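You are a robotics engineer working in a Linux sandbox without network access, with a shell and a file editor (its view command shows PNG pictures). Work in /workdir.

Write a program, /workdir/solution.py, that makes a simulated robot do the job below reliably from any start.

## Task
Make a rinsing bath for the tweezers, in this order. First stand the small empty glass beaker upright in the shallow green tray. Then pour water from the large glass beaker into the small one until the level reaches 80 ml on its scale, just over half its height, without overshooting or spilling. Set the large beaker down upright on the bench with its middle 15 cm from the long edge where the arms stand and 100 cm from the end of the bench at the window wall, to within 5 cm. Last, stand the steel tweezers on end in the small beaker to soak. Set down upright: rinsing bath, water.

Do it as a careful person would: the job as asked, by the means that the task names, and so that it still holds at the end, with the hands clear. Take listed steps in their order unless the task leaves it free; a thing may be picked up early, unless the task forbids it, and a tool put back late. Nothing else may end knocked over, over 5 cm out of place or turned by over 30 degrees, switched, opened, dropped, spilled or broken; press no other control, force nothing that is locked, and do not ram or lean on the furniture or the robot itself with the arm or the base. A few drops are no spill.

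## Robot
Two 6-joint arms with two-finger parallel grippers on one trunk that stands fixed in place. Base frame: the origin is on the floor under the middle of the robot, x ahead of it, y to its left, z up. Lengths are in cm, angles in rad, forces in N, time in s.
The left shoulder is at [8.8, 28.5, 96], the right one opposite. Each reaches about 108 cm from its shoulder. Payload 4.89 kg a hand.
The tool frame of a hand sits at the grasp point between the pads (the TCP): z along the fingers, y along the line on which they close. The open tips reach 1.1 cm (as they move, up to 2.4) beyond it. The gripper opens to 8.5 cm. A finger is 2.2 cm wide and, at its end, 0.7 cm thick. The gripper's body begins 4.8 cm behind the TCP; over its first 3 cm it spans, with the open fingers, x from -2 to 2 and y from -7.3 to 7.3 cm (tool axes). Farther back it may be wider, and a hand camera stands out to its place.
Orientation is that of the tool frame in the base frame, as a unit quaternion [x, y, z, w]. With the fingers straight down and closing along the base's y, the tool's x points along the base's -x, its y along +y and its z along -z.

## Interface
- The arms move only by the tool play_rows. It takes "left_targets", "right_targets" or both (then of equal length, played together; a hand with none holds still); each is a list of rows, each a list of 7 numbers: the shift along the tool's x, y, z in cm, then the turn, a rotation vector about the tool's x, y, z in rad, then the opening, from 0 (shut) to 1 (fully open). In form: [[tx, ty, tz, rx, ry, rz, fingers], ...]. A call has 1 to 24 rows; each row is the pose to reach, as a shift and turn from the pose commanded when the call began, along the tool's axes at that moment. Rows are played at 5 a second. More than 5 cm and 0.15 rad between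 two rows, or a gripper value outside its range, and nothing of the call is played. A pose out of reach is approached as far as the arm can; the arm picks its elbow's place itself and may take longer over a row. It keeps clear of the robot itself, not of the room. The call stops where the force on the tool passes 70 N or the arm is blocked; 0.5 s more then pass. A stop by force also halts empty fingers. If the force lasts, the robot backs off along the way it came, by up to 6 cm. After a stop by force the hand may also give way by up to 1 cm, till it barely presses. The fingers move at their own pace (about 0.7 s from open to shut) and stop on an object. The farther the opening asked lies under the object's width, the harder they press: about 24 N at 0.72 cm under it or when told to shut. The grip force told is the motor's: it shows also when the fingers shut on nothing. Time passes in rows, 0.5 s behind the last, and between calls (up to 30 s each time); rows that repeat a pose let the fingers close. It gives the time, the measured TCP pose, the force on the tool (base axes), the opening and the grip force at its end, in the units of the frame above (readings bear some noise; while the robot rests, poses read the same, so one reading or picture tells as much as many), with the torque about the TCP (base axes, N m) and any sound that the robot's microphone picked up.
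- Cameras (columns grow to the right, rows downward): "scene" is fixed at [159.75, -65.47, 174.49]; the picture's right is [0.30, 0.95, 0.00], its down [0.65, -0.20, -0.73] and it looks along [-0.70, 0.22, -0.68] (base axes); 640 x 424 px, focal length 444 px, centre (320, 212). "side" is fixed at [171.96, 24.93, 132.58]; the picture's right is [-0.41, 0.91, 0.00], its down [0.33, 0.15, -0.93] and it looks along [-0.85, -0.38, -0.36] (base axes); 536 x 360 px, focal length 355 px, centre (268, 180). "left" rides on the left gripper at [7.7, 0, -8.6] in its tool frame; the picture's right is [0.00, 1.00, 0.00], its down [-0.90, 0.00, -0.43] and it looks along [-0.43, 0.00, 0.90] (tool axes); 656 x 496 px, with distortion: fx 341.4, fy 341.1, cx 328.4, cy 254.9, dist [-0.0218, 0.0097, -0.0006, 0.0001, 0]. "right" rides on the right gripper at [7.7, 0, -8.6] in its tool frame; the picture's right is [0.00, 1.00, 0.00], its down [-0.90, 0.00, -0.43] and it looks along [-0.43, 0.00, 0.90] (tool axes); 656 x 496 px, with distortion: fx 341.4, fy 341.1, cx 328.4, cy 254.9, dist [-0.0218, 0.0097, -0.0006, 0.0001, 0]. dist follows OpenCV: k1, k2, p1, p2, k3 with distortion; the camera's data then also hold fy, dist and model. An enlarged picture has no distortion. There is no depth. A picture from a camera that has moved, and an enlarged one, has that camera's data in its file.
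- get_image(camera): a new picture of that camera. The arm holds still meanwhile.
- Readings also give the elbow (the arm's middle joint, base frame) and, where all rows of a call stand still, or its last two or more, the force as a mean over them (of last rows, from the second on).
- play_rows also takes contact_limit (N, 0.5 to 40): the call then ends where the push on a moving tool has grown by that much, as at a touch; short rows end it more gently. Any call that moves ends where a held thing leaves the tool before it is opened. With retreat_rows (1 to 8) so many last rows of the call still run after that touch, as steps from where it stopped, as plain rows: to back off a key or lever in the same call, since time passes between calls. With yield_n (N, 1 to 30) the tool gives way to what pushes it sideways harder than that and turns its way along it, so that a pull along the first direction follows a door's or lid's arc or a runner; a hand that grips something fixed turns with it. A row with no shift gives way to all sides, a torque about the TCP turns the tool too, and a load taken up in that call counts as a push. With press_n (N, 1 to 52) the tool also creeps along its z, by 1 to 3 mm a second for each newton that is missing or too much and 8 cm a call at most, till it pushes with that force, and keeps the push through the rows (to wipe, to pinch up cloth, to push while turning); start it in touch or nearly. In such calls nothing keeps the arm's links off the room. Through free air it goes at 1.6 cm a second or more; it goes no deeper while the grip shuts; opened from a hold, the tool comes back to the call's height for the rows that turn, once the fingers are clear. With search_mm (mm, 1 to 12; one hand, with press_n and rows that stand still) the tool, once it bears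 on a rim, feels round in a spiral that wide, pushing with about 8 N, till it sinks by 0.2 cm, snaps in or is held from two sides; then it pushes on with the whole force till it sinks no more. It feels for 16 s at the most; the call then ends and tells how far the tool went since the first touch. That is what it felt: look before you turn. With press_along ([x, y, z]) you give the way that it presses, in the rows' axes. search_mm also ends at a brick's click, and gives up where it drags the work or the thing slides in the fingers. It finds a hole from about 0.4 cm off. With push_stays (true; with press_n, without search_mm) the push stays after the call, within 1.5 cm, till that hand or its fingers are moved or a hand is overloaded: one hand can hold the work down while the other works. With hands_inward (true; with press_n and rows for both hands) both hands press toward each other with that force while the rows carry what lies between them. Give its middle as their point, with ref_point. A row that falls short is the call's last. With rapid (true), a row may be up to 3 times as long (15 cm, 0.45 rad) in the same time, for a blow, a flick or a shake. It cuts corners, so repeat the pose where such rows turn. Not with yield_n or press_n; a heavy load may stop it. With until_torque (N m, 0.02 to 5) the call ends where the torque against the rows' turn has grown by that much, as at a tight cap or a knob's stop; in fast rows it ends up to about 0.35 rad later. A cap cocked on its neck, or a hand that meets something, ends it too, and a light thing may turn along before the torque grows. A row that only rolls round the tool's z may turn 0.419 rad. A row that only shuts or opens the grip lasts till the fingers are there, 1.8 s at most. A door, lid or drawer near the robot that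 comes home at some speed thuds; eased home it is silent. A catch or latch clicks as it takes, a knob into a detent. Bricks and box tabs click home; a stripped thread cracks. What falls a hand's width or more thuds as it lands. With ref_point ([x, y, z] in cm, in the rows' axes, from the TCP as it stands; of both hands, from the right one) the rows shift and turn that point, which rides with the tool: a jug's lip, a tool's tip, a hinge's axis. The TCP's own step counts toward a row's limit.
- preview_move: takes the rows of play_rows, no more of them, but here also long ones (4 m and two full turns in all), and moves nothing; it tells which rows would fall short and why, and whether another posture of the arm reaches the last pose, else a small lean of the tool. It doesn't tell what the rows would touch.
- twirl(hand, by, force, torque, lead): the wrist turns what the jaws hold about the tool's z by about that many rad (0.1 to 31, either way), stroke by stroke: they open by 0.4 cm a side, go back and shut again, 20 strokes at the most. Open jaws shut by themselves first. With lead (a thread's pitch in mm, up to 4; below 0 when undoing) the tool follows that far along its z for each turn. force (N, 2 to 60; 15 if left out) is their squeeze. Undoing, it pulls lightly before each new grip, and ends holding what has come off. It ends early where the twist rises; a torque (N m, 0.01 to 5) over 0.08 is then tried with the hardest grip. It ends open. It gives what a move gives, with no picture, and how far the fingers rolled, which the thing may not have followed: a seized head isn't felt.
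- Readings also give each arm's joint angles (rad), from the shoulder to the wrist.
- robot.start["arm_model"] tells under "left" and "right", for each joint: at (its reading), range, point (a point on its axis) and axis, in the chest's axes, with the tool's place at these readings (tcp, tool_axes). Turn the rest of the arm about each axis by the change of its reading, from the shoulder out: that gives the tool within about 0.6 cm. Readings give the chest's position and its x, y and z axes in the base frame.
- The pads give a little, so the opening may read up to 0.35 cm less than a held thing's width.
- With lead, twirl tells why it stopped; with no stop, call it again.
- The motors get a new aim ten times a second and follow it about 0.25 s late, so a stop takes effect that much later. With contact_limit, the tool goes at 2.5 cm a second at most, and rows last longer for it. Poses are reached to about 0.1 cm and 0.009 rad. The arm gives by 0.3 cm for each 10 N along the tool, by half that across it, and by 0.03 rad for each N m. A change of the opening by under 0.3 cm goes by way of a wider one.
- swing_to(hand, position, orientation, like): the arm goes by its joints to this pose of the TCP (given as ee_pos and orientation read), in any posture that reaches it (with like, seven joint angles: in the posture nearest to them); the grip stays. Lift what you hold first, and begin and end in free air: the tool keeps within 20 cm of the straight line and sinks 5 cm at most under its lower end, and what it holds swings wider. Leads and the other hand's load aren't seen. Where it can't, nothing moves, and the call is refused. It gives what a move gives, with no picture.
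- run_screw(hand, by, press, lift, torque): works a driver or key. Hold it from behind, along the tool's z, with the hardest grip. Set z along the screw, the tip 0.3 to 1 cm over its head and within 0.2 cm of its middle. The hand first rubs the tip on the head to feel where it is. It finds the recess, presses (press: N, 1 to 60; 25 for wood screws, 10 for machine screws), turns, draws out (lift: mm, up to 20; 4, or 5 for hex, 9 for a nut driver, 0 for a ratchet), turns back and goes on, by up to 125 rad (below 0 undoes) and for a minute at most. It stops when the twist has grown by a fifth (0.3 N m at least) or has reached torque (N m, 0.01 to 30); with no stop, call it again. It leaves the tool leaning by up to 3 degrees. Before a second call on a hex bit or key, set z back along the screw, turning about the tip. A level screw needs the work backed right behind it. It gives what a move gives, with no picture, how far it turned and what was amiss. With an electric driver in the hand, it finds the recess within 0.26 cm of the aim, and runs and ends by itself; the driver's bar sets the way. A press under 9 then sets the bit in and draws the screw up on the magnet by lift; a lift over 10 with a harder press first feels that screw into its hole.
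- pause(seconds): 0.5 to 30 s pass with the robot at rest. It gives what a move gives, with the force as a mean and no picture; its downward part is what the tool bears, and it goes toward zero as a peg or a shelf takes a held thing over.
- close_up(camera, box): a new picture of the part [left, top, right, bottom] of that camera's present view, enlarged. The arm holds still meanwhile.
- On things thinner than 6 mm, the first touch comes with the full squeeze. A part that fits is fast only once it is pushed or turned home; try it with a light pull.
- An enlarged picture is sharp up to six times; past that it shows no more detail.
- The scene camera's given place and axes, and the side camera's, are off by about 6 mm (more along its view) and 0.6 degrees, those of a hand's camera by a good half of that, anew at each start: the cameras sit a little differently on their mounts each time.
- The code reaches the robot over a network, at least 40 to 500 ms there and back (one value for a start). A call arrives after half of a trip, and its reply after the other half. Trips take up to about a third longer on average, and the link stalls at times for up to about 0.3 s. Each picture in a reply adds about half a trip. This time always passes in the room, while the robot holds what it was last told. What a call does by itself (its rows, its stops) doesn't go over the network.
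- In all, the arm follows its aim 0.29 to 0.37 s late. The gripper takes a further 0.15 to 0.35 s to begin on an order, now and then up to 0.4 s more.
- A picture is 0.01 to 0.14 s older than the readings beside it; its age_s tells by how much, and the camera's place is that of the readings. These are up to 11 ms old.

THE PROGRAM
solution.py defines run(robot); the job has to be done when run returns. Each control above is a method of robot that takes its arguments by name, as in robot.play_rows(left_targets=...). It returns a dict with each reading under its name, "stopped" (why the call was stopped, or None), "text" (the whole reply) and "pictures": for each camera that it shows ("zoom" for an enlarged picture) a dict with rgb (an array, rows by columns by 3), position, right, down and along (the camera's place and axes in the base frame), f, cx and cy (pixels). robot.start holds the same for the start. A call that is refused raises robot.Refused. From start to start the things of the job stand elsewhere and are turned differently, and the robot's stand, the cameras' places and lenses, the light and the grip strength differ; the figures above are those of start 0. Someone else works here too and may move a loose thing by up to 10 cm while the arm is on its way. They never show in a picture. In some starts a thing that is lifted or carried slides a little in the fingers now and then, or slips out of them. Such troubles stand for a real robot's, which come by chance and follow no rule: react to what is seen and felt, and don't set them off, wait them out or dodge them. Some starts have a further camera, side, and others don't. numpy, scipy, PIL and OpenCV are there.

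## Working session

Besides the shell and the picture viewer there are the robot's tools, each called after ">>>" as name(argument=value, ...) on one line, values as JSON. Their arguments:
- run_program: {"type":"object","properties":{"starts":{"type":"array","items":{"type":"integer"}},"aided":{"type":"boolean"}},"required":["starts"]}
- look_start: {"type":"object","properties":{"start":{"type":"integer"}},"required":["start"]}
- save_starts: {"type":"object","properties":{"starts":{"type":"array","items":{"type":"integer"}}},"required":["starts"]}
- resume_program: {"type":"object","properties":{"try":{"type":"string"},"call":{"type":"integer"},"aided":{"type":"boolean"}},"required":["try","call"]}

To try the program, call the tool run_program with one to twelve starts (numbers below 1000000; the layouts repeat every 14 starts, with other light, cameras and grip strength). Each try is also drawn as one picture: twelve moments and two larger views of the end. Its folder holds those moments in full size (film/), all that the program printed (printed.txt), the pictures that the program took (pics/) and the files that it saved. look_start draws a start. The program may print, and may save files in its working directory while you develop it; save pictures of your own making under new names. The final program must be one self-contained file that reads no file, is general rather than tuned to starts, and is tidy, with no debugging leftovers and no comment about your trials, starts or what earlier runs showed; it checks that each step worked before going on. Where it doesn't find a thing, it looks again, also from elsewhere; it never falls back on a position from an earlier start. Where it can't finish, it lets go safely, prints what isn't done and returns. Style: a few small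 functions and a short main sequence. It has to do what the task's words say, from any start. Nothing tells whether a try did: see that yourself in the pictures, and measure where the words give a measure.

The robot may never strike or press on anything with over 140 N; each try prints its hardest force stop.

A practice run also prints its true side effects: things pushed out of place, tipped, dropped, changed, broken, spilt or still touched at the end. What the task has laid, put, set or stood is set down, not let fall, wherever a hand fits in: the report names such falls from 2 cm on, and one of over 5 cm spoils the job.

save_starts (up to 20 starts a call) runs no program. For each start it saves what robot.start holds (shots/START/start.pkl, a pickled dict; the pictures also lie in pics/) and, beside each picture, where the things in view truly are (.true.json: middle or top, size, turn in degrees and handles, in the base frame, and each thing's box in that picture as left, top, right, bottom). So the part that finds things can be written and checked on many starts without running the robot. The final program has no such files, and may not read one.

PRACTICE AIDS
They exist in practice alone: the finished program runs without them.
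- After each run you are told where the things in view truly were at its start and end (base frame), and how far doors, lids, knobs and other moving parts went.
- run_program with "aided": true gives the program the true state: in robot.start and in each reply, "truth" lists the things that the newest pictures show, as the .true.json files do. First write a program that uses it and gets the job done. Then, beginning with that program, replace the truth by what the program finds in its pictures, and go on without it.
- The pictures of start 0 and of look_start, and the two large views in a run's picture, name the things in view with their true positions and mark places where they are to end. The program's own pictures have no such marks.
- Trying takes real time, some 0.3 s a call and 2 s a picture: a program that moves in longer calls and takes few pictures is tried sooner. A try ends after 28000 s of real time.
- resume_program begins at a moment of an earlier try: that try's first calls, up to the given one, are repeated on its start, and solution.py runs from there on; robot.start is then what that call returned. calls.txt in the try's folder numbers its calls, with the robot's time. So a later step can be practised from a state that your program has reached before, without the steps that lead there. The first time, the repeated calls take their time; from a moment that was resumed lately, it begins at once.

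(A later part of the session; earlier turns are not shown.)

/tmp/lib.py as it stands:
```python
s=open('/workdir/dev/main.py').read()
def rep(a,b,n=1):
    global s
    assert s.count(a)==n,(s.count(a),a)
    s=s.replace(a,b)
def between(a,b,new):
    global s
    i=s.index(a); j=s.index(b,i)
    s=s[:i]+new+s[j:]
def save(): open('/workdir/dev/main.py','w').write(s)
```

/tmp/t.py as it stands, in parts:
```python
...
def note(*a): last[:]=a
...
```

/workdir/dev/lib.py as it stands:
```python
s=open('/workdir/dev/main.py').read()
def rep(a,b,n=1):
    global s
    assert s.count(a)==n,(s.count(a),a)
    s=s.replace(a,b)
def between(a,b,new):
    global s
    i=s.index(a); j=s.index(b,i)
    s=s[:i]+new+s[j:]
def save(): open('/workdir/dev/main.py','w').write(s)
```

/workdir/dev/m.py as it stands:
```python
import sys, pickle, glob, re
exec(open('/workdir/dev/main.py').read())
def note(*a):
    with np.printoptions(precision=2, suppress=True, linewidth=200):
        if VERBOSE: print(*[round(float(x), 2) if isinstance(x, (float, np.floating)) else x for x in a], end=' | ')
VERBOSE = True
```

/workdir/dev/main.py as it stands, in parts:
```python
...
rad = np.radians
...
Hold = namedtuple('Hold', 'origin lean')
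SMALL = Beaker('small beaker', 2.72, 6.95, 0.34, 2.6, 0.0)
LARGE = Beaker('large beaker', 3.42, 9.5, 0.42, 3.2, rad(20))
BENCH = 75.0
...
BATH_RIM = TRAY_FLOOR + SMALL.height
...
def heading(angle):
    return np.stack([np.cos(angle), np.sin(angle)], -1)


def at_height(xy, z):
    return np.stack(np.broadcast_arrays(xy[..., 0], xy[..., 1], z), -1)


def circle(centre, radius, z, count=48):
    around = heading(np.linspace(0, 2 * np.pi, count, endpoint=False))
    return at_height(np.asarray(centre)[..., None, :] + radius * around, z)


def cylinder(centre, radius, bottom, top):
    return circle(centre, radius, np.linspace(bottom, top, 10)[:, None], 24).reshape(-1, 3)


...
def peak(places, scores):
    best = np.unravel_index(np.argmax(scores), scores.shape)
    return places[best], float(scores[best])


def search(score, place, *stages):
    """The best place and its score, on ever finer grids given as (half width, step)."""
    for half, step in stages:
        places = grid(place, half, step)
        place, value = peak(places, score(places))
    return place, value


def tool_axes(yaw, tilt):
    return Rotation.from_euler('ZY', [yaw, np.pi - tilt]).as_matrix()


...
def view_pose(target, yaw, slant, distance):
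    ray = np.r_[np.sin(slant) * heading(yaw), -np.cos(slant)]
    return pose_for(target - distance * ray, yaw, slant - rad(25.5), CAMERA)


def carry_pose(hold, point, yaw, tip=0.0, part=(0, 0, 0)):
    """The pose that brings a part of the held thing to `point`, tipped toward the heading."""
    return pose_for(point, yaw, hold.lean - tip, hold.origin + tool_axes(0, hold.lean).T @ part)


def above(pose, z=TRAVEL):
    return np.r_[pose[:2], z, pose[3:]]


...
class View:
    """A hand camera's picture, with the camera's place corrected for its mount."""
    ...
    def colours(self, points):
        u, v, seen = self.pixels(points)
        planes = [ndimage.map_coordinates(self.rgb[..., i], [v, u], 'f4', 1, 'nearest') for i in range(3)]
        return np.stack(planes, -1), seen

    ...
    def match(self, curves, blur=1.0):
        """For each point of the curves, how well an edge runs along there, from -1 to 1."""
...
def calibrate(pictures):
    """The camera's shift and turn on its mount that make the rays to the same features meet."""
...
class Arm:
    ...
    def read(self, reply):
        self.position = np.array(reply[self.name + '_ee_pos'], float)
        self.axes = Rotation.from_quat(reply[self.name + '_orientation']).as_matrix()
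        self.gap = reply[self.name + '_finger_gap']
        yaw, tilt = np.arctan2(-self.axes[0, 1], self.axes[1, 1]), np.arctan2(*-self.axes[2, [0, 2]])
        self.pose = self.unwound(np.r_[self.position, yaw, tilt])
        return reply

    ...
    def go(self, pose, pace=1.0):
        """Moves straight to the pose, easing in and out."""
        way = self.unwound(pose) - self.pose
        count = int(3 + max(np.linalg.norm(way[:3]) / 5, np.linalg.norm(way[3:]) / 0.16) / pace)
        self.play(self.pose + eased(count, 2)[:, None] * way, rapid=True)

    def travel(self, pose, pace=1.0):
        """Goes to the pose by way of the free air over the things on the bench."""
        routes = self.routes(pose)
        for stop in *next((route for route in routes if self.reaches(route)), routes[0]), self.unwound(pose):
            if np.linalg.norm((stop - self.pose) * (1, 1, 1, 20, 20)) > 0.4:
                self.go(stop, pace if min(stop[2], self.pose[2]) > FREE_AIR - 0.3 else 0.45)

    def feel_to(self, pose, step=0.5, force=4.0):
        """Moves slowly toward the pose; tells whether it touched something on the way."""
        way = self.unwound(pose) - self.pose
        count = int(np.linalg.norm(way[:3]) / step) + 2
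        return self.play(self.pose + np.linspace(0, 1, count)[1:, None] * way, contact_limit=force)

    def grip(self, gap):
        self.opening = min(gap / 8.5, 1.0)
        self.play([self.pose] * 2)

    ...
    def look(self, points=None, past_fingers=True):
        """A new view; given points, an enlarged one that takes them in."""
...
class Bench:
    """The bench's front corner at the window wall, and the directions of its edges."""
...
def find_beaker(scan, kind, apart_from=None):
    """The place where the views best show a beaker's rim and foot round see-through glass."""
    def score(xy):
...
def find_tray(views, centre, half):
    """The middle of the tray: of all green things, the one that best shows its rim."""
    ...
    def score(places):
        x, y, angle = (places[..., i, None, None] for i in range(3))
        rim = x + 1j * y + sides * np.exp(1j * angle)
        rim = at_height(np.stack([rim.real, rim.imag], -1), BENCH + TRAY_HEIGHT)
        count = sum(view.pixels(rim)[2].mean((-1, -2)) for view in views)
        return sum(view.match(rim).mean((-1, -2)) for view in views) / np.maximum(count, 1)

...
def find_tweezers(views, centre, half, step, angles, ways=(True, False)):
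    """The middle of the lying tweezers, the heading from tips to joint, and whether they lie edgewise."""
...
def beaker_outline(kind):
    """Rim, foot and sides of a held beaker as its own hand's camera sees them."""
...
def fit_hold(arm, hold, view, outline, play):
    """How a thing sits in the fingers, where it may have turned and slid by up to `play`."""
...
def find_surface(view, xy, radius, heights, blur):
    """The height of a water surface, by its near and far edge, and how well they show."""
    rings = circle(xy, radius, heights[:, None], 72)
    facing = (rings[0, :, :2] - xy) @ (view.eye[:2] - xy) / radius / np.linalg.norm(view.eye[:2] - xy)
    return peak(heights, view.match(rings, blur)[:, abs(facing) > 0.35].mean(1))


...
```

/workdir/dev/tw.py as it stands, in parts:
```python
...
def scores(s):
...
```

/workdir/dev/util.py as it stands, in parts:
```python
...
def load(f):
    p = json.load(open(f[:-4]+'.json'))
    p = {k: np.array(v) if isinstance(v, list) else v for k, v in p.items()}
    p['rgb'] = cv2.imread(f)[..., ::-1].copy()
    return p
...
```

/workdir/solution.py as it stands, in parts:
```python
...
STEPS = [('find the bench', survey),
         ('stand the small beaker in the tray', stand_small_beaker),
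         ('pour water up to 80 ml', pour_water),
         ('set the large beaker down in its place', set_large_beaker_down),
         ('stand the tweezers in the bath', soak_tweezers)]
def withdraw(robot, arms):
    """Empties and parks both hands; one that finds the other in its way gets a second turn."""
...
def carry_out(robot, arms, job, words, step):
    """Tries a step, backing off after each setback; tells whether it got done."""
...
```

```bash
cd /workdir; cat > dev/mem.py <<'EOF'
exec(open('/workdir/dev/m.py').read())
import tracemalloc, time, resource
VERBOSE=False
run_=sys.argv[1]
P=pickle.load(open(f'/workdir/runs/{run_}/pics.pkl','rb'))
print('pics',len(P),'MB',sum(p['pic']['rgb'].nbytes for p in P)/1e6, 'rss',resource.getrusage(0).ru_maxrss/1e3)
def V(p): a=p['arms'][p['camera']]; return View(p['pic'],a['mount'],a['gap'])
full=[p for p in P if not p['zoom']]
for p in full: print(p['n'],p['camera'],p['arms'][p['camera']]['pose'].round(1))
log=open(f'/workdir/runs/{run_}/debug.txt').read()
corner=np.array(re.search(r'bench \[(.*?)\]',log).group(1).split(),float)
def T(name,f):
    tracemalloc.start(); t=time.time()
    try: r=f()
    except Setback as e: r=e
    print(name,'peak MB',round(tracemalloc.get_traced_memory()[1]/1e6),'s',round(time.time()-t,1)); tracemalloc.stop(); return r
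R=[V(p) for p in full if p['camera']=='right'][-2:]
L=[V(p) for p in full if p['camera']=='left'][4:6]
T('tw',lambda:find_tweezers(R,corner+(16,-118),np.array([25,34.]),0.15,rad(np.arange(0,360,4.))))
T('tw close',lambda:find_tweezers(R[:1],corner+(16,-118),9,0.05,rad(np.arange(0,26.)),[True]))
scan=SimpleNamespace(views=L,centre=corner+(16,-66),half=np.array([21.,30.]))
T('beaker',lambda:find_beaker(scan,LARGE))
T('tray',lambda:find_tray(L,scan.centre,scan.half))
T('bench',lambda:Bench(L+R+L+R))
arm=SimpleNamespace(position=np.array([40,20,85.]),axes=tool_axes(0,0),name='l',gap=5)
T('hold',lambda:fit_hold(arm,Hold(np.zeros(3),0),L[0],beaker_outline(LARGE),4.5))
T('calib',lambda:calibrate([v.picture for v in L+R]))
print('rss',resource.getrusage(0).ru_maxrss/1e3)
EOF
python3 dev/mem.py 016_start112; tail -5 runs/016_start118/debug.txt; tail -3 runs/016_start118/calls.txt; for s in 115 116 120 121 124; do tail -2 runs/016_start$s/debug.txt; tail -1 runs/016_start$s/calls.txt | cut -c1-100; done
```

```text
pics 50 MB 49.066176 rss 143.308
4 left [ 46.4  38.  119.    0.   -0.4]
8 right [ 46.2 -38.  119.   -0.   -0.4]
12 left [ 6.410e+01  5.010e+01  1.175e+02 -0.000e+00 -1.000e-01]
16 right [ 73.5 -31.9 105.5  -0.3  -0.2]
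20 right [ 75.9 -37.7 105.8   1.1  -0.2]
26 left [ 73.3  17.2 105.6   0.3  -0.2]
30 left [ 76.   23.3 105.7  -1.1  -0.2]
34 left [ 74.   17.7 105.8   0.3  -0.2]
38 left [ 76.7  23.4 105.8  -1.1  -0.2]
58 left [ 73.8  17.7 105.6   0.3  -0.2]
62 left [ 76.8  23.4 105.7  -1.1  -0.2]
74 left [70.7 26.5 79.4  1.  -0. ]
77 left [70.7 26.7 93.4  1.   0. ]
81 left [75.3  1.8 93.5  1.   0. ]
82 left [75.3  1.8 93.5  1.   0. ]
87 left [75.2  1.8 79.8  1.   0. ]
93 left [ 70.9   4.2 105.8  -0.5  -0.2]
105 left [ 74.1  17.8 105.8   0.3  -0.2]
109 left [ 76.7  23.4 105.6  -1.1  -0.2]
125 left [87.8 20.7 81.3  1.6  0.3]
128 left [87.9 20.6 93.4  1.6  0.4]
139 left [75.2 -2.4 93.1  1.6  0.3]
141 left [75.3 -3.5 86.   1.6 -0.5]
149 left [75.2 -3.3 86.   1.6 -0.6]
176 left [ 77.8 -14.9  93.5   0.5   0.3]
180 left [ 77.8 -15.1  81.5   0.5   0.3]
190 right [ 73.9 -31.7 105.5  -0.3  -0.2]
194 right [ 76.8 -37.4 105.9   1.1  -0.2]
tw peak MB 1097 s 4.1
tw close peak MB 144 s 0.9
beaker peak MB 158 s 1.4
tray peak MB 76 s 0.5
bench peak MB 4 s 1.0
hold peak MB 573 s 0.8
calib peak MB 4 s 0.6
rss 1222.764
150  209.2 measure large beaker [ 47.85 -30.2 ] [-0.15 -0.2 ] 0.69
152  214.2 room [1.5 1.5 1.5 1.5 1.5]
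153  214.2 chose 0
156  216.7 room [1.5 1.5 1.5 1.5 1.5]
157  216.7 chose 0
158 217.0 s preview_move
159 220.3 s play_rows
160 220.4 s get_image
171  257.3 chose 0
173  264.2 room [1.5 1.5 1.5 1.5 1.5 1.5]
157  234.7 chose 0
160  241.0 tweezers [ 46.75 -51.75] 27.0 0.72 True
149  234.3 chose 0
152  237.4 room [1.5 1.5 1.5 1.5 1.5]
154  216.3 room [1.5 1.5 1.5 1.5 1.5 1.5 1.5 1.5 1.5 1.5 1.5 1.5 1.5 1.5 1.5 1.5 1.5 1.5 1.5 1.5]
155  216.3 chose 0
172  240.1 hold left [-0.  0. -0.] 0.0 0.84 unmoved 0.84  gap 6.76
172  240.1 set down True 0.06tail: cannot open 'runs/016_start115/calls.txt' for reading: No such file or directory
tail: cannot open 'runs/016_start116/calls.txt' for reading: No such file or directory
tail: cannot open 'runs/016_start120/calls.txt' for reading: No such file or directory
tail: cannot open 'runs/016_start121/calls.txt' for reading: No such file or directory
tail: cannot open 'runs/016_start124/calls.txt' for reading: No such file or directory
```

```bash
cd /workdir; cp dev/main.py dev/main_016.py; cat > /tmp/ed.py <<'EOF'
exec(open('/workdir/dev/lib.py').read())
rep("    return places[best], float(scores[best])","    return places[best].copy(), float(scores[best])")
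rep("        place, value = peak(places, score(places))","        place, value = peak(places, np.array([score(row) for row in places]))")
save()
EOF
python3 /tmp/ed.py; sed -i '/^for p in full: print/d' dev/mem.py; python3 dev/mem.py 016_start112; cat dev/pourpics.py; python3 dev/pourpics.py 016
```

```text
pics 50 MB 49.066176 rss 143.78
tw peak MB 19 s 3.2
tw close peak MB 14 s 0.8
beaker peak MB 142 s 1.8
tray peak MB 4 s 0.4
bench peak MB 4 s 1.0
hold peak MB 39 s 0.5
calib peak MB 4 s 0.6
rss 302.828
import pickle,cv2,numpy as np,re,glob,sys
ims=[]
for d in sum([sorted(glob.glob(f'/workdir/runs/{r}_start*')) for r in sys.argv[1:]],[]):
    P=pickle.load(open(d+'/pics.pkl','rb')); L=[l.split() for l in open(d+'/debug.txt')]
    ps=[l for l in L if len(l)>2 and l[2]=='portion']
    if not ps: continue
    im=[p for p in P if p['n']==int(ps[-1][0])][0]['pic']['rgb'][::-1,::-1,::-1]; h,w=im.shape[:2]
    im=cv2.resize(im[int(h*.05):int(h*.9),int(w*.12):int(w*.88)],(266,225),interpolation=cv2.INTER_AREA).copy(); cv2.putText(im,d.split('start')[1]+' '+ps[0][5],(3,14),0,0.5,(0,255,255),1); ims.append(im)
while len(ims)%6: ims.append(ims[0]*0)
cv2.imwrite('/workdir/v/a.png',np.vstack([np.hstack(ims[k:k+6]) for k in range(0,len(ims),6)]))Traceback (most recent call last):
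  File "/workdir/dev/pourpics.py", line 4, in <module>
    P=pickle.load(open(d+'/pics.pkl','rb')); L=[l.split() for l in open(d+'/debug.txt')]
                  ~~~~^^^^^^^^^^^^^^^^^^^^
FileNotFoundError: [Errno 2] No such file or directory: '/workdir/runs/016_start115/pics.pkl'
```

```bash
cd /workdir; sed -i "s|^    P=pickle.load(open(d+'/pics.pkl'|    if not glob.glob(d+'/pics.pkl'): continue\n&|" dev/pourpics.py; python3 dev/pourpics.py 016; grep -h "portion" runs/016_start*/debug.txt runs/015_start*/debug.txt | head -70
```

```text
148  247.7 portion 66.99 67.0 67.0 167.78
155  263.9 portion 69.44 81.0 78.25 167.78
147  197.0 portion 67.11 67.0 59.0 167.06
154  209.3 portion 71.19 81.0 80.0 167.06
155  265.0 portion 66.91 67.0 71.5 164.88
162  281.4 portion 68.44 81.0 79.0 164.88
119  163.0 portion 66.99 67.0 65.5 167.78
126  176.2 portion 69.74 81.0 79.75 167.78
119  171.6 portion 66.62 67.0 62.0 169.96
126  184.9 portion 70.09 81.0 80.25 169.96
118  198.7 portion 65.89 67.0 59.5 174.32
125  213.9 portion 69.87 81.0 79.25 174.32
121  161.1 portion 66.62 67.0 68.5 169.96
128  173.7 portion 68.76 81.0 78.5 169.96
118  178.6 portion 66.5 67.0 62.5 170.69
125  192.5 portion 69.87 81.0 78.75 170.69
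117  170.8 portion 66.74 67.0 66.0 169.24
124  184.4 portion 69.4 81.0 80.75 169.24
116  151.4 portion 67.36 67.0 68.0 165.6
123  164.2 portion 69.61 81.0 80.0 165.6
145  191.8 portion 66.38 67.0 62.25 171.42
152  204.5 portion 69.79 81.0 78.25 171.42
122  159.3 portion 66.62 67.0 66.0 169.96
129  171.9 portion 69.27 81.0 78.25 169.96
121  168.6 portion 67.49 67.0 73.0 164.88
130  183.0 portion 68.61 80.5 79.75 164.88
143  182.4 portion 67.61 67.0 54.75 164.15
152  195.1 portion 72.46 80.5 79.0 164.15
119  188.6 portion 64.81 67.0 57.5 180.86
128  203.9 portion 69.09 80.5 77.0 180.86
137  219.4 portion 69.4 80.5 79.5 180.86
120  186.3 portion 64.57 67.0 56.0 182.31
129  200.9 portion 69.16 80.5 80.25 182.31
229  330.6 portion 66.5 67.0 63.5 170.69
238  344.0 portion 69.56 80.5 78.25 170.69
120  177.1 portion 66.13 67.0 53.5 172.87
129  191.4 portion 69.09 70.0 72.25 172.87
138  205.6 portion 70.37 80.5 77.5 172.87
179  258.6 portion 66.38 67.0 60.5 171.42
188  272.4 portion 70.05 80.5 80.0 171.42
117  170.2 portion 67.36 67.0 69.5 165.6
126  185.3 portion 69.2 80.5 81.0 165.6
142  212.6 portion 67.49 67.0 71.0 164.88
151  227.5 portion 69.02 80.5 79.0 164.88
122  189.5 portion 66.5 67.0 68.25 170.69
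131  204.8 portion 68.59 80.5 78.5 170.69
119  153.0 portion 65.77 67.0 60.75 175.05
128  165.8 portion 69.39 80.5 80.0 175.05
124  185.9 portion 66.38 67.0 65.5 171.42
133  200.8 portion 69.03 80.5 79.75 171.42
```

View /workdir/v/a.png

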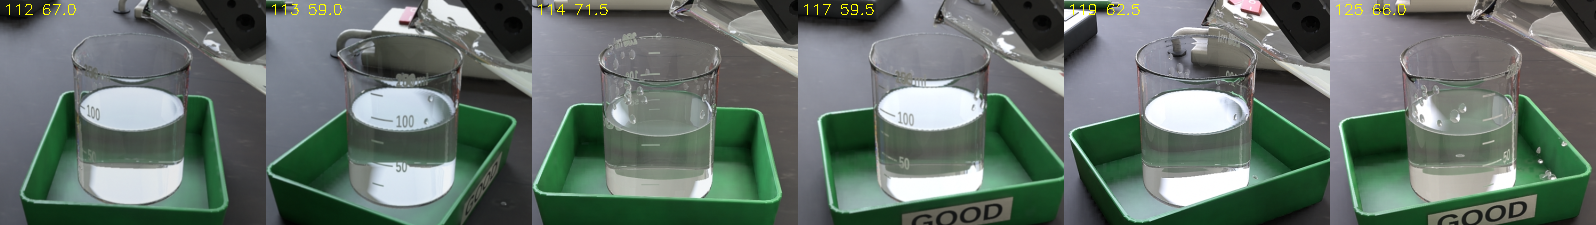

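```bash
cd /workdir; cat > /tmp/z.py <<'EOF'
exec(open('/workdir/dev/m.py').read())
ims=[]
for d in ('016_start113','016_start119','016_start125'):
    P=pickle.load(open(f'/workdir/runs/{d}/pics.pkl','rb')); L=[l.split() for l in open(f'/workdir/runs/{d}/debug.txt')]
    ls=[l for l in L if len(l)>2 and l[2]=='level'][-1]
    p=[p for p in P if p['n']==int(ls[0])][0]; print(ls, p['pic']['rgb'].shape)
    im=p['pic']['rgb'][::-1,::-1,::-1]; h,w=im.shape[:2]
    im=im[int(h*.1):int(h*.85),int(w*.27):int(w*.73)]
    ims.append(cv2.resize(im,(560,700),interpolation=cv2.INTER_CUBIC))
cv2.imwrite('/workdir/v/a.png',np.hstack(ims))
EOF
python3 /tmp/z.py
```

```text
['160', '219.5', 'level', '80.0', '0.85'] (502, 656, 3)
['131', '203.9', 'level', '78.5', '0.9'] (502, 656, 3)
['135', '182.3', 'level', '77.5', '0.73'] (502, 656, 3)
```

View /workdir/v/a.png

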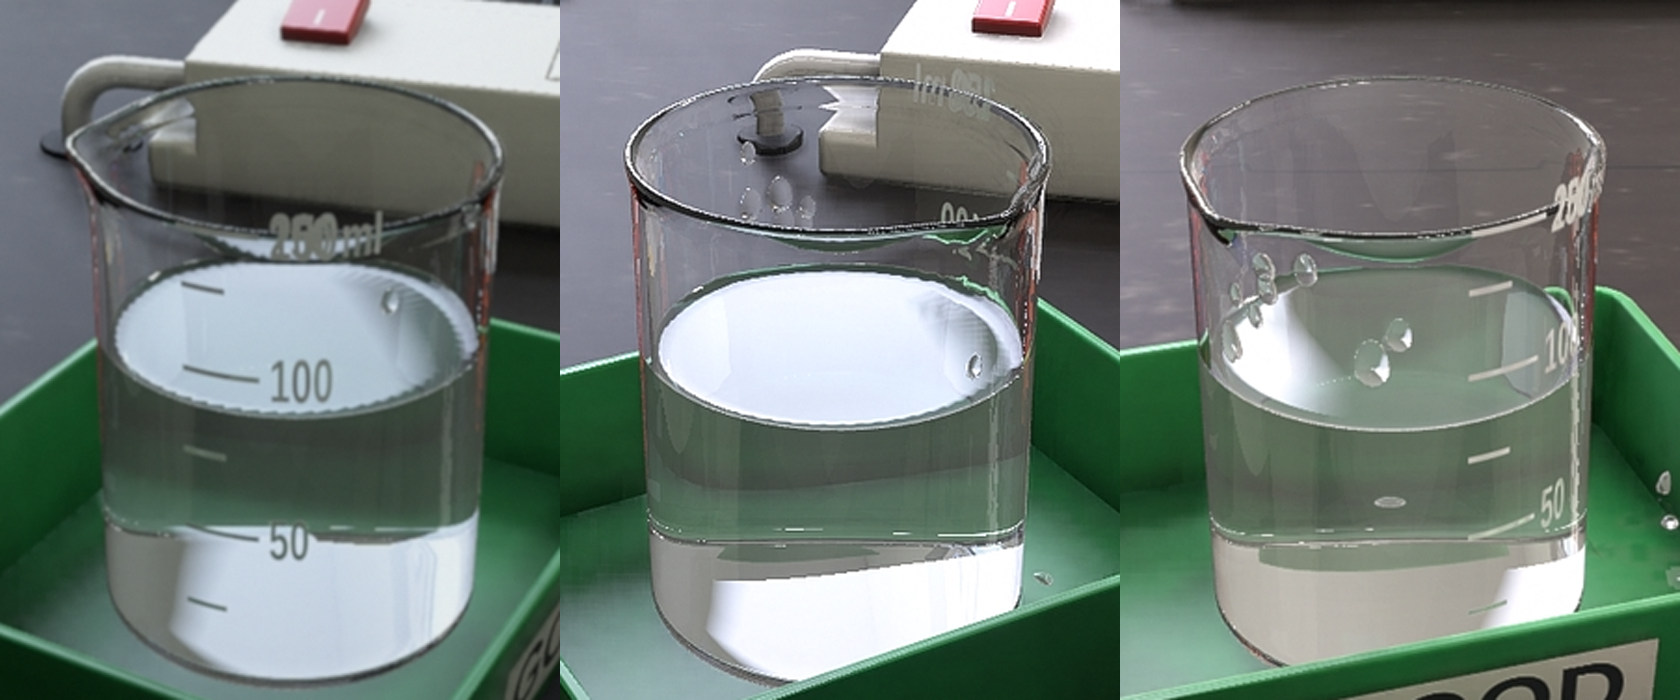

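```bash
cd /workdir; cat > dev/unwrap.py <<'EOF'
exec(open('/workdir/dev/m.py').read())
VERBOSE=False
ims=[]
R=float(sys.argv[1])
for d in sys.argv[2:]:
    P=pickle.load(open(f'/workdir/runs/{d}/pics.pkl','rb')); L=[l.split() for l in open(f'/workdir/runs/{d}/debug.txt')]
    log=open(f'/workdir/runs/{d}/debug.txt').read()
    ls=[l for l in L if len(l)>2 and l[2]=='level'][-1]
    p=[p for p in P if p['n']==int(ls[0])][0]; a=p['arms']['right']; v=View(p['pic'],a['mount'])
    m=[x for x in re.findall(r'(\d+) +[\d.]+ measure small beaker \[(.*?)\]',log) if int(x[0])<p['n']][-1]; bath=np.array(m[1].split(),float)
    xy,val=search(lambda q: v.match(circle(q,SMALL.radius,BATH_RIM,60),3.0).mean(-1),bath,(0.9,0.05))
    ang=np.arctan2(*(v.eye[:2]-xy)[::-1])+rad(np.linspace(-85,85,400)); z=BATH_RIM+np.linspace(0.5,-7.5,800)
    pts=at_height(xy+R*heading(ang)[None],z[:,None])
    im=v.colours(pts)[0][...,::-1].astype('u1').copy()
    for k in range(8): cv2.line(im,(0,50+100*k),(14,50+100*k),(0,255,255),1); cv2.putText(im,str(k),(16,55+100*k),0,0.5,(0,255,255),1)
    for ml in (25,50,75,100,125): y=int(50+100*(6.5-ml/21.7)); cv2.line(im,(380,y),(400,y),(0,0,255),1)
    print(d,ls,xy-bath,val,v.eye-at_height(xy,BATH_RIM))
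    ims.append(im)
cv2.imwrite('/workdir/v/a.png',np.hstack(ims))
EOF
python3 dev/unwrap.py 2.75 016_start113 016_start125 016_start117 016_start114
cat > dev/left_over.py <<'EOF'
exec(open('/workdir/dev/m.py').read())
VERBOSE=False
for d in sorted(sum([glob.glob(f'/workdir/runs/{r}_start*/pics.pkl') for r in sys.argv[1:]],[])):
    P=pickle.load(open(d,'rb')); log=open(d.replace('pics.pkl','debug.txt')).read()
    m=re.findall(r'(\d+) +[\d.]+ measure large beaker \[(.*?)\]',log)[-1]; xy=np.array(m[1].split(),float)
    p=[p for p in P if p['n']==int(m[0])][0]; a=p['arms']['left']; v=View(p['pic'],a['mount'],a['gap'])
    s,val=find_surface(v,xy,3.33,BENCH+np.arange(0.8,6,0.02),2.0)
    w=float(re.search(r'water ([\d.]+)',log).group(1)); lv=re.findall(r'portion ([\d.]+) [\d.]+ ([\d.]+)',log)[-1]
    print(d.split('/')[3],'before',w,'after',round(s-BENCH,2),round(val,2),'poured',round(np.pi*3.4**2*(w-s+BENCH),1),'read',lv)
EOF
python3 dev/left_over.py 015 016
```

```text
016_start113 ['160', '219.5', 'level', '80.0', '0.85'] [ 0.2  -0.05] 0.7358747720718384 [-22.45683391  -5.73149771   9.36022482]
016_start125 ['135', '182.3', 'level', '77.5', '0.73'] [0.1  0.15] 0.682438313961029 [-23.55372402  -0.48701506   9.49843467]
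016_start117 ['131', '226.1', 'level', '77.5', '0.85'] [0.5  0.15] 0.6962960958480835 [-23.04476125  -6.00642651   9.85842161]
016_start114 ['168', '295.1', 'level', '78.5', '0.61'] [-0.1   0.25] 0.5875412821769714 [-23.24524483  -0.062478     9.08986578]
015_start100 before 4.74 after 2.54 0.72 poured 79.9 read ('68.61', '79.75')
015_start101 before 4.72 after 1.06 0.73 poured 132.9 read ('72.46', '79.0')
015_start102 before 5.18 after 2.5 0.67 poured 97.3 read ('69.4', '79.5')
015_start103 before 5.22 after 2.14 0.8 poured 111.9 read ('69.16', '80.25')
015_start104 before 4.9 after 2.6 0.81 poured 83.5 read ('69.56', '78.25')
015_start105 before 4.96 after 2.3 0.7 poured 96.6 read ('70.37', '77.5')
015_start106 before 4.92 after 2.48 0.7 poured 88.6 read ('70.05', '80.0')
015_start107 before 4.76 after 2.48 0.78 poured 82.8 read ('69.2', '81.0')
015_start108 before 4.74 after 2.34 0.7 poured 87.2 read ('69.02', '79.0')
015_start109 before 4.9 after 2.5 0.8 poured 87.2 read ('68.59', '78.5')
015_start110 before 5.02 after 2.22 0.76 poured 101.7 read ('69.39', '80.0')
015_start111 before 4.92 after 2.66 0.83 poured 82.1 read ('69.03', '79.75')
016_start112 before 4.82 after 2.58 0.9 poured 81.3 read ('69.44', '78.25')
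016_start113 before 4.8 after 2.08 0.68 poured 98.8 read ('71.19', '80.0')
016_start114 before 4.74 after 2.52 0.79 poured 80.6 read ('68.44', '79.0')
016_start117 before 5.0 after 2.56 0.88 poured 88.6 read ('69.87', '79.25')
016_start119 before 4.9 after 2.44 0.71 poured 89.3 read ('69.87', '78.75')
016_start125 before 4.88 after 2.56 0.82 poured 84.3 read ('69.27', '78.25')
```

View /workdir/v/a.png

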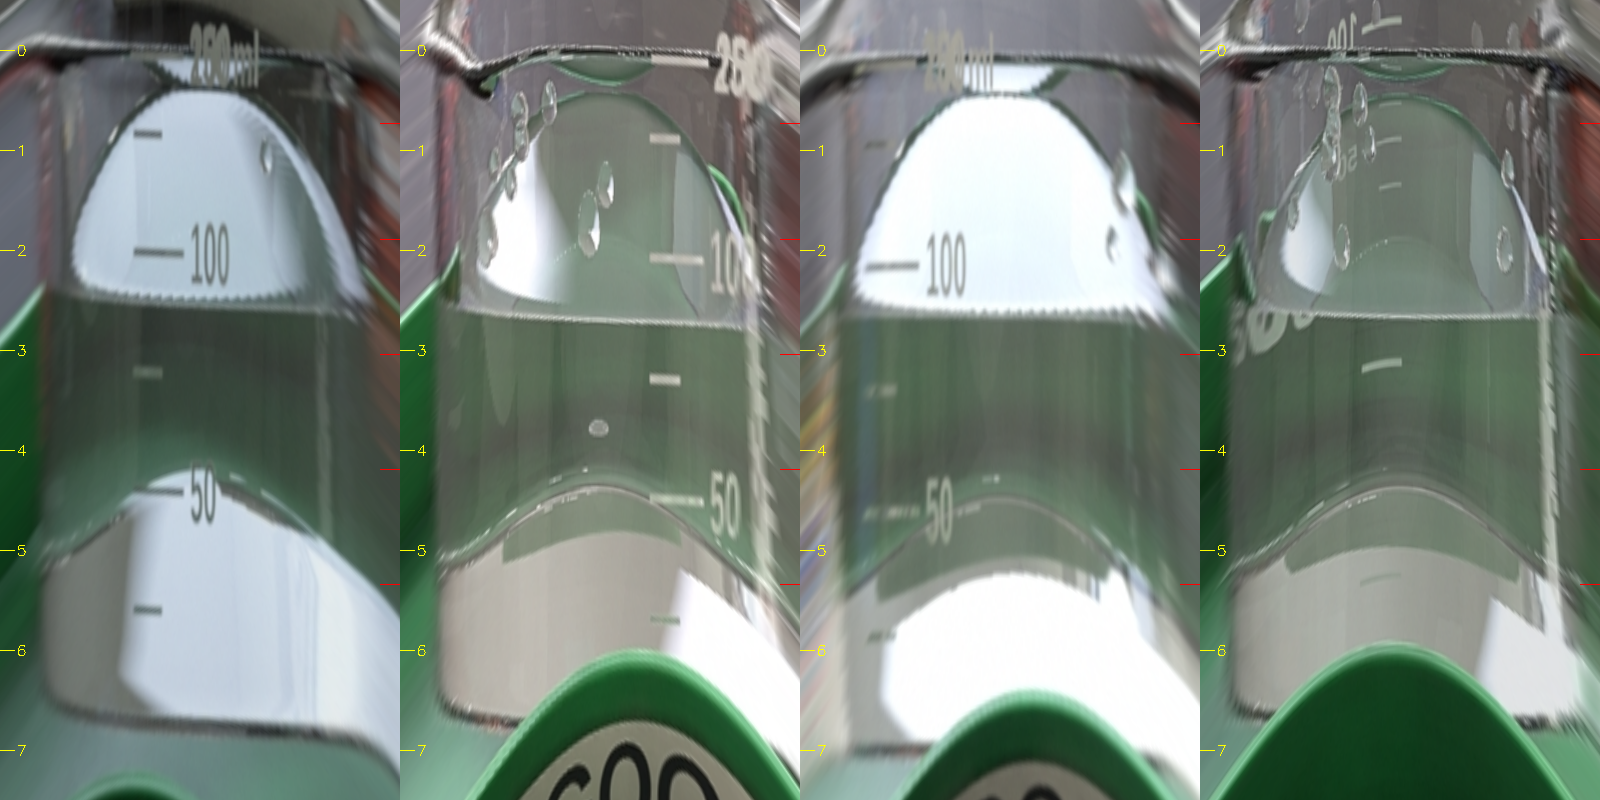

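```bash
cd /workdir
cat dev/mkresume.py; python3 - <<'EOF'
import json,glob
t=json.load(open(glob.glob('/workdir/shots/0/pics/*scene.true.json')[0]))
for x in (t if isinstance(t,list) else t.get('things',t)):
    if 'beaker' in str(x) or 'water' in str(x): print(x)
EOF
cat runs/016_start125/debug.txt | cut -c1-140 | sed -n 20,75p; sed -n 128,142p runs/016_start125/calls.txt
```

```text
"""mkresume.py run:call ... -> solution.py that resumes in the tweezers step"""
import sys,pickle,re,numpy as np,os
states={}
for a in sys.argv[1:]:
    run,n=a.split(':'); n=int(n); L=open(f'/workdir/runs/{run}/debug.txt').read().split('\n'); P=pickle.load(open(f'/workdir/runs/{run}/pics.pkl','rb'))
    def last(pat): return [[float(x) for x in re.findall(r'-?\d+\.?\d*',l.split(pat)[1])] for l in L if pat in l and ' T ' not in l and int(l.split()[0])<=n][-1]
    t=[float(l.split()[1]) for l in L if l.strip() and l.split()[0].isdigit() and int(l.split()[0])<=n][-1]
    states[t]=dict(mounts={k:v['mount'].tolist() for k,v in P[-1]['arms'].items()},bench=last(' bench '),bath=last('measure small beaker')[:2],large=last('measure large beaker')[:2])
src=open('/workdir/dev/main.py').read()+'''
_STATES=%r
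def run(robot):
    st=_STATES[min(_STATES,key=lambda t:abs(t-robot.start['time']))]
    robot.start=dict(robot.start); robot.start['pictures']={k:robot.get_image(camera=k)['pictures'][k] for k in ('left','right')}
    left, right = arms = Arm(robot, 'left'), Arm(robot, 'right')
    left.other, right.other = right, left
    for a in arms: a.mount=np.array(st['mounts'][a.name]); a.opening=min(a.gap/8.5,1)
    b=Bench.__new__(Bench); b.corner=np.array(st['bench'][:2]); b.inward=np.array(st['bench'][2:]); b.along=np.array([b.inward[1],-b.inward[0]])
    job=SimpleNamespace(bench=b,bath=np.array(st['bath']),large=np.array(st['large']))
    withdraw(robot,arms)
    print(carry_out(robot,arms,job,*STEPS[-1]))
    withdraw(robot,arms)
'''%states+open('/workdir/dev/harness.py').read()
open('/workdir/solution.py','w').write(src); print(states)
{'name': 'small rinsing beaker', 'centre': [72.1, 36.2, 78.5], 'size': [5.9, 5.7, 7.0], 'yaw': -121.0, 'tilt': 0, 'foot_top_z': [75.0, 82.0], 'box': [515, 183, 540, 210]}
{'name': 'water beaker', 'centre': [87.8, 20.9, 79.7], 'size': [7.5, 7.1, 9.5], 'yaw': -86.0, 'tilt': 0, 'foot_top_z': [75.0, 84.5], 'box': [501, 216, 535, 254]}
 34   30.7 room [1.5 1.5 1.5 1.5 1.5]
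 35   30.7 chose 0
 38   34.4 find large beaker [43.3  9.1] 0.64 next 0.3
 38   34.4 find small beaker [43.5 19.9] 0.53 next 0.25
 38   34.4 tray [ 42.69 -12.69  -1.28] 0.98 0.87
 38   34.4 room [1.5 1.5 1.5 1.5 1.5]
 39   34.4 chose 0
 42   39.9 measure small beaker [43.25 19.85] [-0.25 -0.05] 0.88
 42   39.9 spout 168.0 0.57 0.28
 42   39.9 room [0.1 0.1 0.2 1.5 1.5 0.2 1.5 1.5 1.5 1.5]
 43   39.9 chose 3
 48   51.5 measure small beaker [43.15 19.9 ] [-0.1   0.05] 0.8
 51   56.4 hold left [-0.1  -0.05  0.15] -0.57 0.86 unmoved 0.86  gap 8.51
 54   62.1 hold left [-0.    0.05  0.05] 0.0 0.82 unmoved 0.81  gap 5.51
 54   62.1 room [1.5 1.5 1.5 1.5 1.5 1.5 1.5 1.5 1.5]
 55   62.1    preview left hand would fall short: row 14, 15, 16, 17, 18, 19, 20, 21, 22, 23 (row 14: joint 6 at its end (1 is at the should
 56   62.1    preview left hand would fall short: row 15, 16, 17, 18, 19, 20, 21, 22 (row 15: joint 6 at its end (1 is at the shoulder); sho
 57   62.1 chose 1
 60   67.7 tray [ 42.69 -12.82  -1.28] 0.92 0.37
 61   67.7 hold left [-0.   0.   0.1] -0.86 0.8 unmoved 0.81  gap 5.51
 65   77.9    stopped stopped in row 8 (left hand): the force on the tool changed by as much as was asked; the c
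 66   77.9 hold left [-0.2   0.05  0.25] -1.15 0.87 unmoved 0.87  gap 5.51
 66   77.9 set down True -0.02
 67   80.2 room [1.5 1.5 1.5]
 68   80.2 chose 0
 72   88.2 tray [ 42.63 -12.63  -1.26] 0.98 0.32
 72   88.2 room [1.5 1.5 1.5 1.5 1.5]
 73   88.2 chose 0
 76   90.8 measure small beaker [ 42.78 -13.03] [ 0.15 -0.4 ] 0.91
 76   90.8 room [1.5 1.5 1.5 1.5 1.5]
 77   90.8 chose 0
 80   93.7 room [1.5 1.5 1.5 1.5 1.5]
 81   93.7 chose 0
 84   97.5 find large beaker [43.2  9.1] 0.64 next 0.19
 84   97.5 room [1.5 1.5 1.5 1.5 1.5]
 85   97.5 chose 0
 88  101.2 measure large beaker [43.15  8.9 ] [-0.05 -0.2 ] 0.85
 88  101.2 spout 260.0 0.61 0.32
 88  101.2 room [1.5 1.5 1.5 1.5 1.5]
 89  101.2 chose 0
 93  107.6 measure large beaker [42.95  9.05] [-0.2   0.15] 0.72
 96  112.6 hold left [ 0.05 -0.05  0.05] -0.29 0.87 unmoved 0.87  gap 8.51
 99  117.6 hold left [ 0.1   0.05 -0.  ] -0.29 0.86 unmoved 0.86  gap 7.12
 99  117.6 water 4.88 0.76
102  129.4 room [1.5 1.5 1.5 1.5 1.5]
103  129.4    preview right hand would fall short: row 20, 21, 22, 23 (row 20: the arm would meet the robot's body; short by 0.7 cm and 0.0 
104  129.4    preview right hand would fall short: row 19, 20, 21, 22 (row 19: the arm would meet the robot's body; short by 0.5 cm and 0.0 
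105  129.4 chose 1
108  135.7 room [1.5 1.5 1.5 1.5]
109  135.7 chose 0
112  139.4 bath [0.15 0.15] 0.7
113  139.4 hold left [-0.  0. -0.] -0.29 0.84 unmoved 0.84  gap 7.06
113  139.4    near left 3.66
115  145.8 hold left [-0.05  0.05 -0.05] -0.29 0.84 unmoved 0.84  gap 7.06
116  145.8 bath [0.1  0.15] 0.66
116  145.8    near left 3.66
128 171.9 s pause
129 172.1 s close_up
130 176.9 s play_rows
131 177.0 s preview_move
132 180.5 s play_rows
133 180.6 s close_up
134 182.3 s pause
135 182.4 s close_up
136 182.6 s preview_move
137 184.5 s play_rows
138 188.4 s play_rows
139 188.5 s preview_move
140 188.7 s preview_move
141 188.8 s preview_move
142 188.9 s preview_move
```

```bash
cd /workdir; sed -n 76,100p runs/016_start125/debug.txt | cut -c1-140; grep -n "" runs/016_start125/calls.txt | sed -n 148,165p; cat > dev/sidelook.py <<'EOF'

def side_look(left, right, bath, yaw):
    """debug: lift the bath and look at it level"""
    hold = Hold(np.array([0, 0, -1.6]), 0.0)
    grasp = carry_pose(hold, at_height(bath, BATH_RIM), yaw)
    left.opening = 1.0
    left.travel(above(grasp)); left.feel_to(grasp); left.go(grasp); left.grip(4.4)
    left.go(above(grasp), 0.25)
    spot = np.array([60., 8, 104])
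    left.go(np.r_[spot, left.pose[3], 0], 0.3)
    target = spot + (0, 0, 1.6 - 2.85)
    right.travel(view_pose(target, rad(60), rad(90), 21))
    for turn in (0, -50, -100, 50):
        left.go(np.r_[spot, yaw + rad(turn), 0], 0.3)
        left.robot.pause(seconds=3.0)
        right.look(cylinder(spot[:2], 3.5, spot[2] - 6, spot[2] + 2))
        note('side', turn, left.pose, right.pose)
EOF
```

```text
118  153.9    near left 3.8
120  157.6 bath [0.1  0.15] 0.64
120  157.6 level 66.0 0.69
122  159.3 bath [0.1  0.15] 0.64
122  159.3 level 66.0 0.68
122  159.3 portion 66.62 67.0 66.0 169.96
123  159.3 hold left [ 0.1   0.05 -0.1 ] 0.0 0.77 unmoved 0.76  gap 7.06
124  159.3 bath [0.1  0.15] 0.64
124  159.3    near left 3.8
125  166.4    near left 3.85
127  170.2 bath [0.1  0.15] 0.65
127  170.2 level 78.5 0.69
129  171.9 bath [0.1  0.15] 0.65
129  171.9 level 78.0 0.69
129  171.9 portion 69.27 81.0 78.25 169.96
129  171.9    near left 3.66
133  180.5 bath [0.1  0.15] 0.69
133  180.5 level 78.0 0.73
135  182.3 bath [0.1  0.15] 0.68
135  182.3 level 77.5 0.73
138  188.4 room [1.5 1.5 1.5 1.5 1.5 1.5 1.5 1.5 1.5]
139  188.4    preview left hand would fall short: row 14, 15, 16, 22 (row 14: joint 3 at its end (1 is at the shoulder); short by 1.8 cm and
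140  188.4    preview left hand would fall short: row 15, 16, 21 (row 15: joint 3 at its end (1 is at the shoulder); short by 3.5 cm and 0.0
141  188.4 chose 1
144  193.4 hold left [ 0.2  0.  -0.3] 1.43 0.77 unmoved 0.78  gap 6.87
148:148 201.8 s get_image
149:149 207.3 s play_rows
150:150 210.0 s play_rows
151:151 210.1 s close_up
152:152 210.3 s preview_move
153:153 215.0 s play_rows
154:154 215.1 s preview_move
155:155 215.2 s preview_move
156:156 217.5 s play_rows
157:157 217.6 s get_image
158:158 217.8 s preview_move
159:159 217.9 s preview_move
160:160 221.2 s play_rows
161:161 221.3 s get_image
162:162 221.5 s preview_move
163:163 221.9 s preview_move
164:164 222.3 s preview_move
165:165 222.7 s preview_move
```

```bash
cd /workdir; sed -i 's/rad(90), 21))/rad(90), 25))/; s/(0, -50, -100, 50)/(30, 10, 55)/' dev/sidelook.py; python3 dev/mkresume.py 016_start125:153 >/dev/null; python3 - <<'EOF'
s=open('/workdir/solution.py').read()
s=s.replace("    print(carry_out(robot,arms,job,*STEPS[-1]))\n    withdraw(robot,arms)\n","    side_look(left,right,job.bath,rad(10))\n").replace("_STATES=",open('/workdir/dev/sidelook.py').read()+"\n_STATES=",1)
open('/workdir/solution.py','w').write(s)
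EOF
grep -n "side_look" solution.py
```

```text
1011:def side_look(left, right, bath, yaw):
1038:    side_look(left,right,job.bath,rad(10))
```

>>> resume_program(try="016_start125", call=153)

```text
start 125: the program ran to its end; ended at 268 s after 26 calls; force stops 0; side effects: rinse beaker is still touched; picture: runs/017_start125/film.png
truly, at the start (base frame, cm): small rinsing beaker middle [43.1, 19.9, 78.5], turned -11.0 degrees; good cell tray top [42.7, -12.7, 75.2], turned -73.0 degrees; water beaker middle [43.0, 8.9, 79.7], turned 82.0 degrees; bench back strip top [46.0, -65.0, 75.0], turned 90.0 degrees; steel tweezers middle [43.8, -38.7, 75.4], turned 162.0 degrees; blue sponge bowl middle [60.2, 27.0, 78.4], turned 90.0 degrees; sliding cell contact middle [71.2, 15.3, 78.5], slid to 0.0 (shut 0.0, open 1.5); lithium cell middle [73.0, 25.8, 76.3], turned 180.0 degrees; lithium cell middle [73.0, 28.4, 76.3], turned 180.0 degrees; lithium cell middle [73.0, 23.2, 76.3], turned 180.0 degrees; lithium cell middle [73.0, 31.0, 76.3], turned -180.0 degrees; lithium cell middle [73.0, 33.6, 76.3], turned -180.0 degrees; untested cell tray middle [73.0, 31.0, 76.1], turned 90.0 degrees; lithium cell middle [73.0, 36.2, 76.3], turned 180.0 degrees; load test key middle [75.2, 14.0, 77.8], slid to -0.0 (shut 0.0, open 0.3); lithium cell middle [73.0, 38.8, 76.3], turned -180.0 degrees
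truly, at the end (base frame, cm): small rinsing beaker middle [59.8, 7.9, 102.2], turned 13.0 degrees; good cell tray top [42.7, -12.7, 75.2], turned -73.0 degrees; water beaker middle [48.1, -30.0, 79.7], turned -110.0 degrees; bench back strip top [46.0, -65.0, 75.0], turned 90.0 degrees; steel tweezers middle [43.8, -38.7, 75.4], turned 162.0 degrees; sliding cell contact middle [71.2, 15.3, 78.5], slid to 0.0 (shut 0.0, open 1.5); load test key middle [75.2, 14.0, 77.8], slid to -0.0 (shut 0.0, open 0.3); cell tester middle [73.2, 10.7, 77.1], turned 90.0 degrees; blue sponge bowl middle [60.2, 27.0, 78.4], turned 90.0 degrees; good cell tray middle [42.7, -12.7, 76.3], turned -73.0 degrees; lithium cell middle [73.0, 23.2, 76.3], turned 180.0 degrees; power strip switch middle [75.5, -10.0, 78.5], turned to 12.0 degrees (shut -12.0, open 12.0); lithium cell middle [73.0, 25.8, 76.3], turned 180.0 degrees; lithium cell middle [73.0, 28.4, 76.3], turned 180.0 degrees; pen middle [84.0, 12.0, 75.5], turned 102.0 degrees; lithium cell middle [73.0, 31.0, 76.3], turned -180.0 degrees
truly, parts that move: sliding cell contact slides from 0 (shut) to 15 (open) mm: 0 at the start, 0 to 0 on the way, 0 at the end; load test key slides from 0 (shut) to 3 (open) mm: -0 at the start, -0 to -0 on the way, -0 at the end; tweezers leg turns from 0 (shut) to 5 (open) degrees: -0 at the start, -0 to -0 on the way, -0 at the end; power strip switch turns from -12 (shut) to 12 (open) degrees: 12 at the start, 12 to 12 on the way, 12 at the end; glue gun trigger turns from 0 (shut) to 20 (open) degrees: -0 at the start, -0 to -0 on the way, -0 at the end
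```

```bash
cd /workdir; cat runs/017_start125/debug.txt | cut -c1-160; cat > /tmp/z.py <<'EOF'
exec(open('/workdir/dev/m.py').read())
P=pickle.load(open('/workdir/runs/017_start125/pics.pkl','rb'))
ims=[p['pic']['rgb'][::-1,::-1,::-1] for p in P if p['zoom']]
ims=[cv2.resize(im[:,int(im.shape[1]*.2):int(im.shape[1]*.8)],(590,750),interpolation=cv2.INTER_CUBIC) for im in ims]
cv2.imwrite('/workdir/v/a.png',np.hstack(ims))
EOF
python3 /tmp/z.py
```

```text
 20  252.5 side 30 [ 59.89   7.96 103.96   0.69  -0.  ] [ 53.03  -3.92 106.03   1.05   1.12]
 23  259.4 side 10 [ 60.02   7.99 104.     0.35   0.  ] [ 53.03  -3.92 106.03   1.05   1.12]
 26  268.1 side 55 [ 59.97   7.99 104.04   1.13  -0.  ] [ 53.03  -3.92 106.03   1.05   1.12]
 26  268.1 END
```

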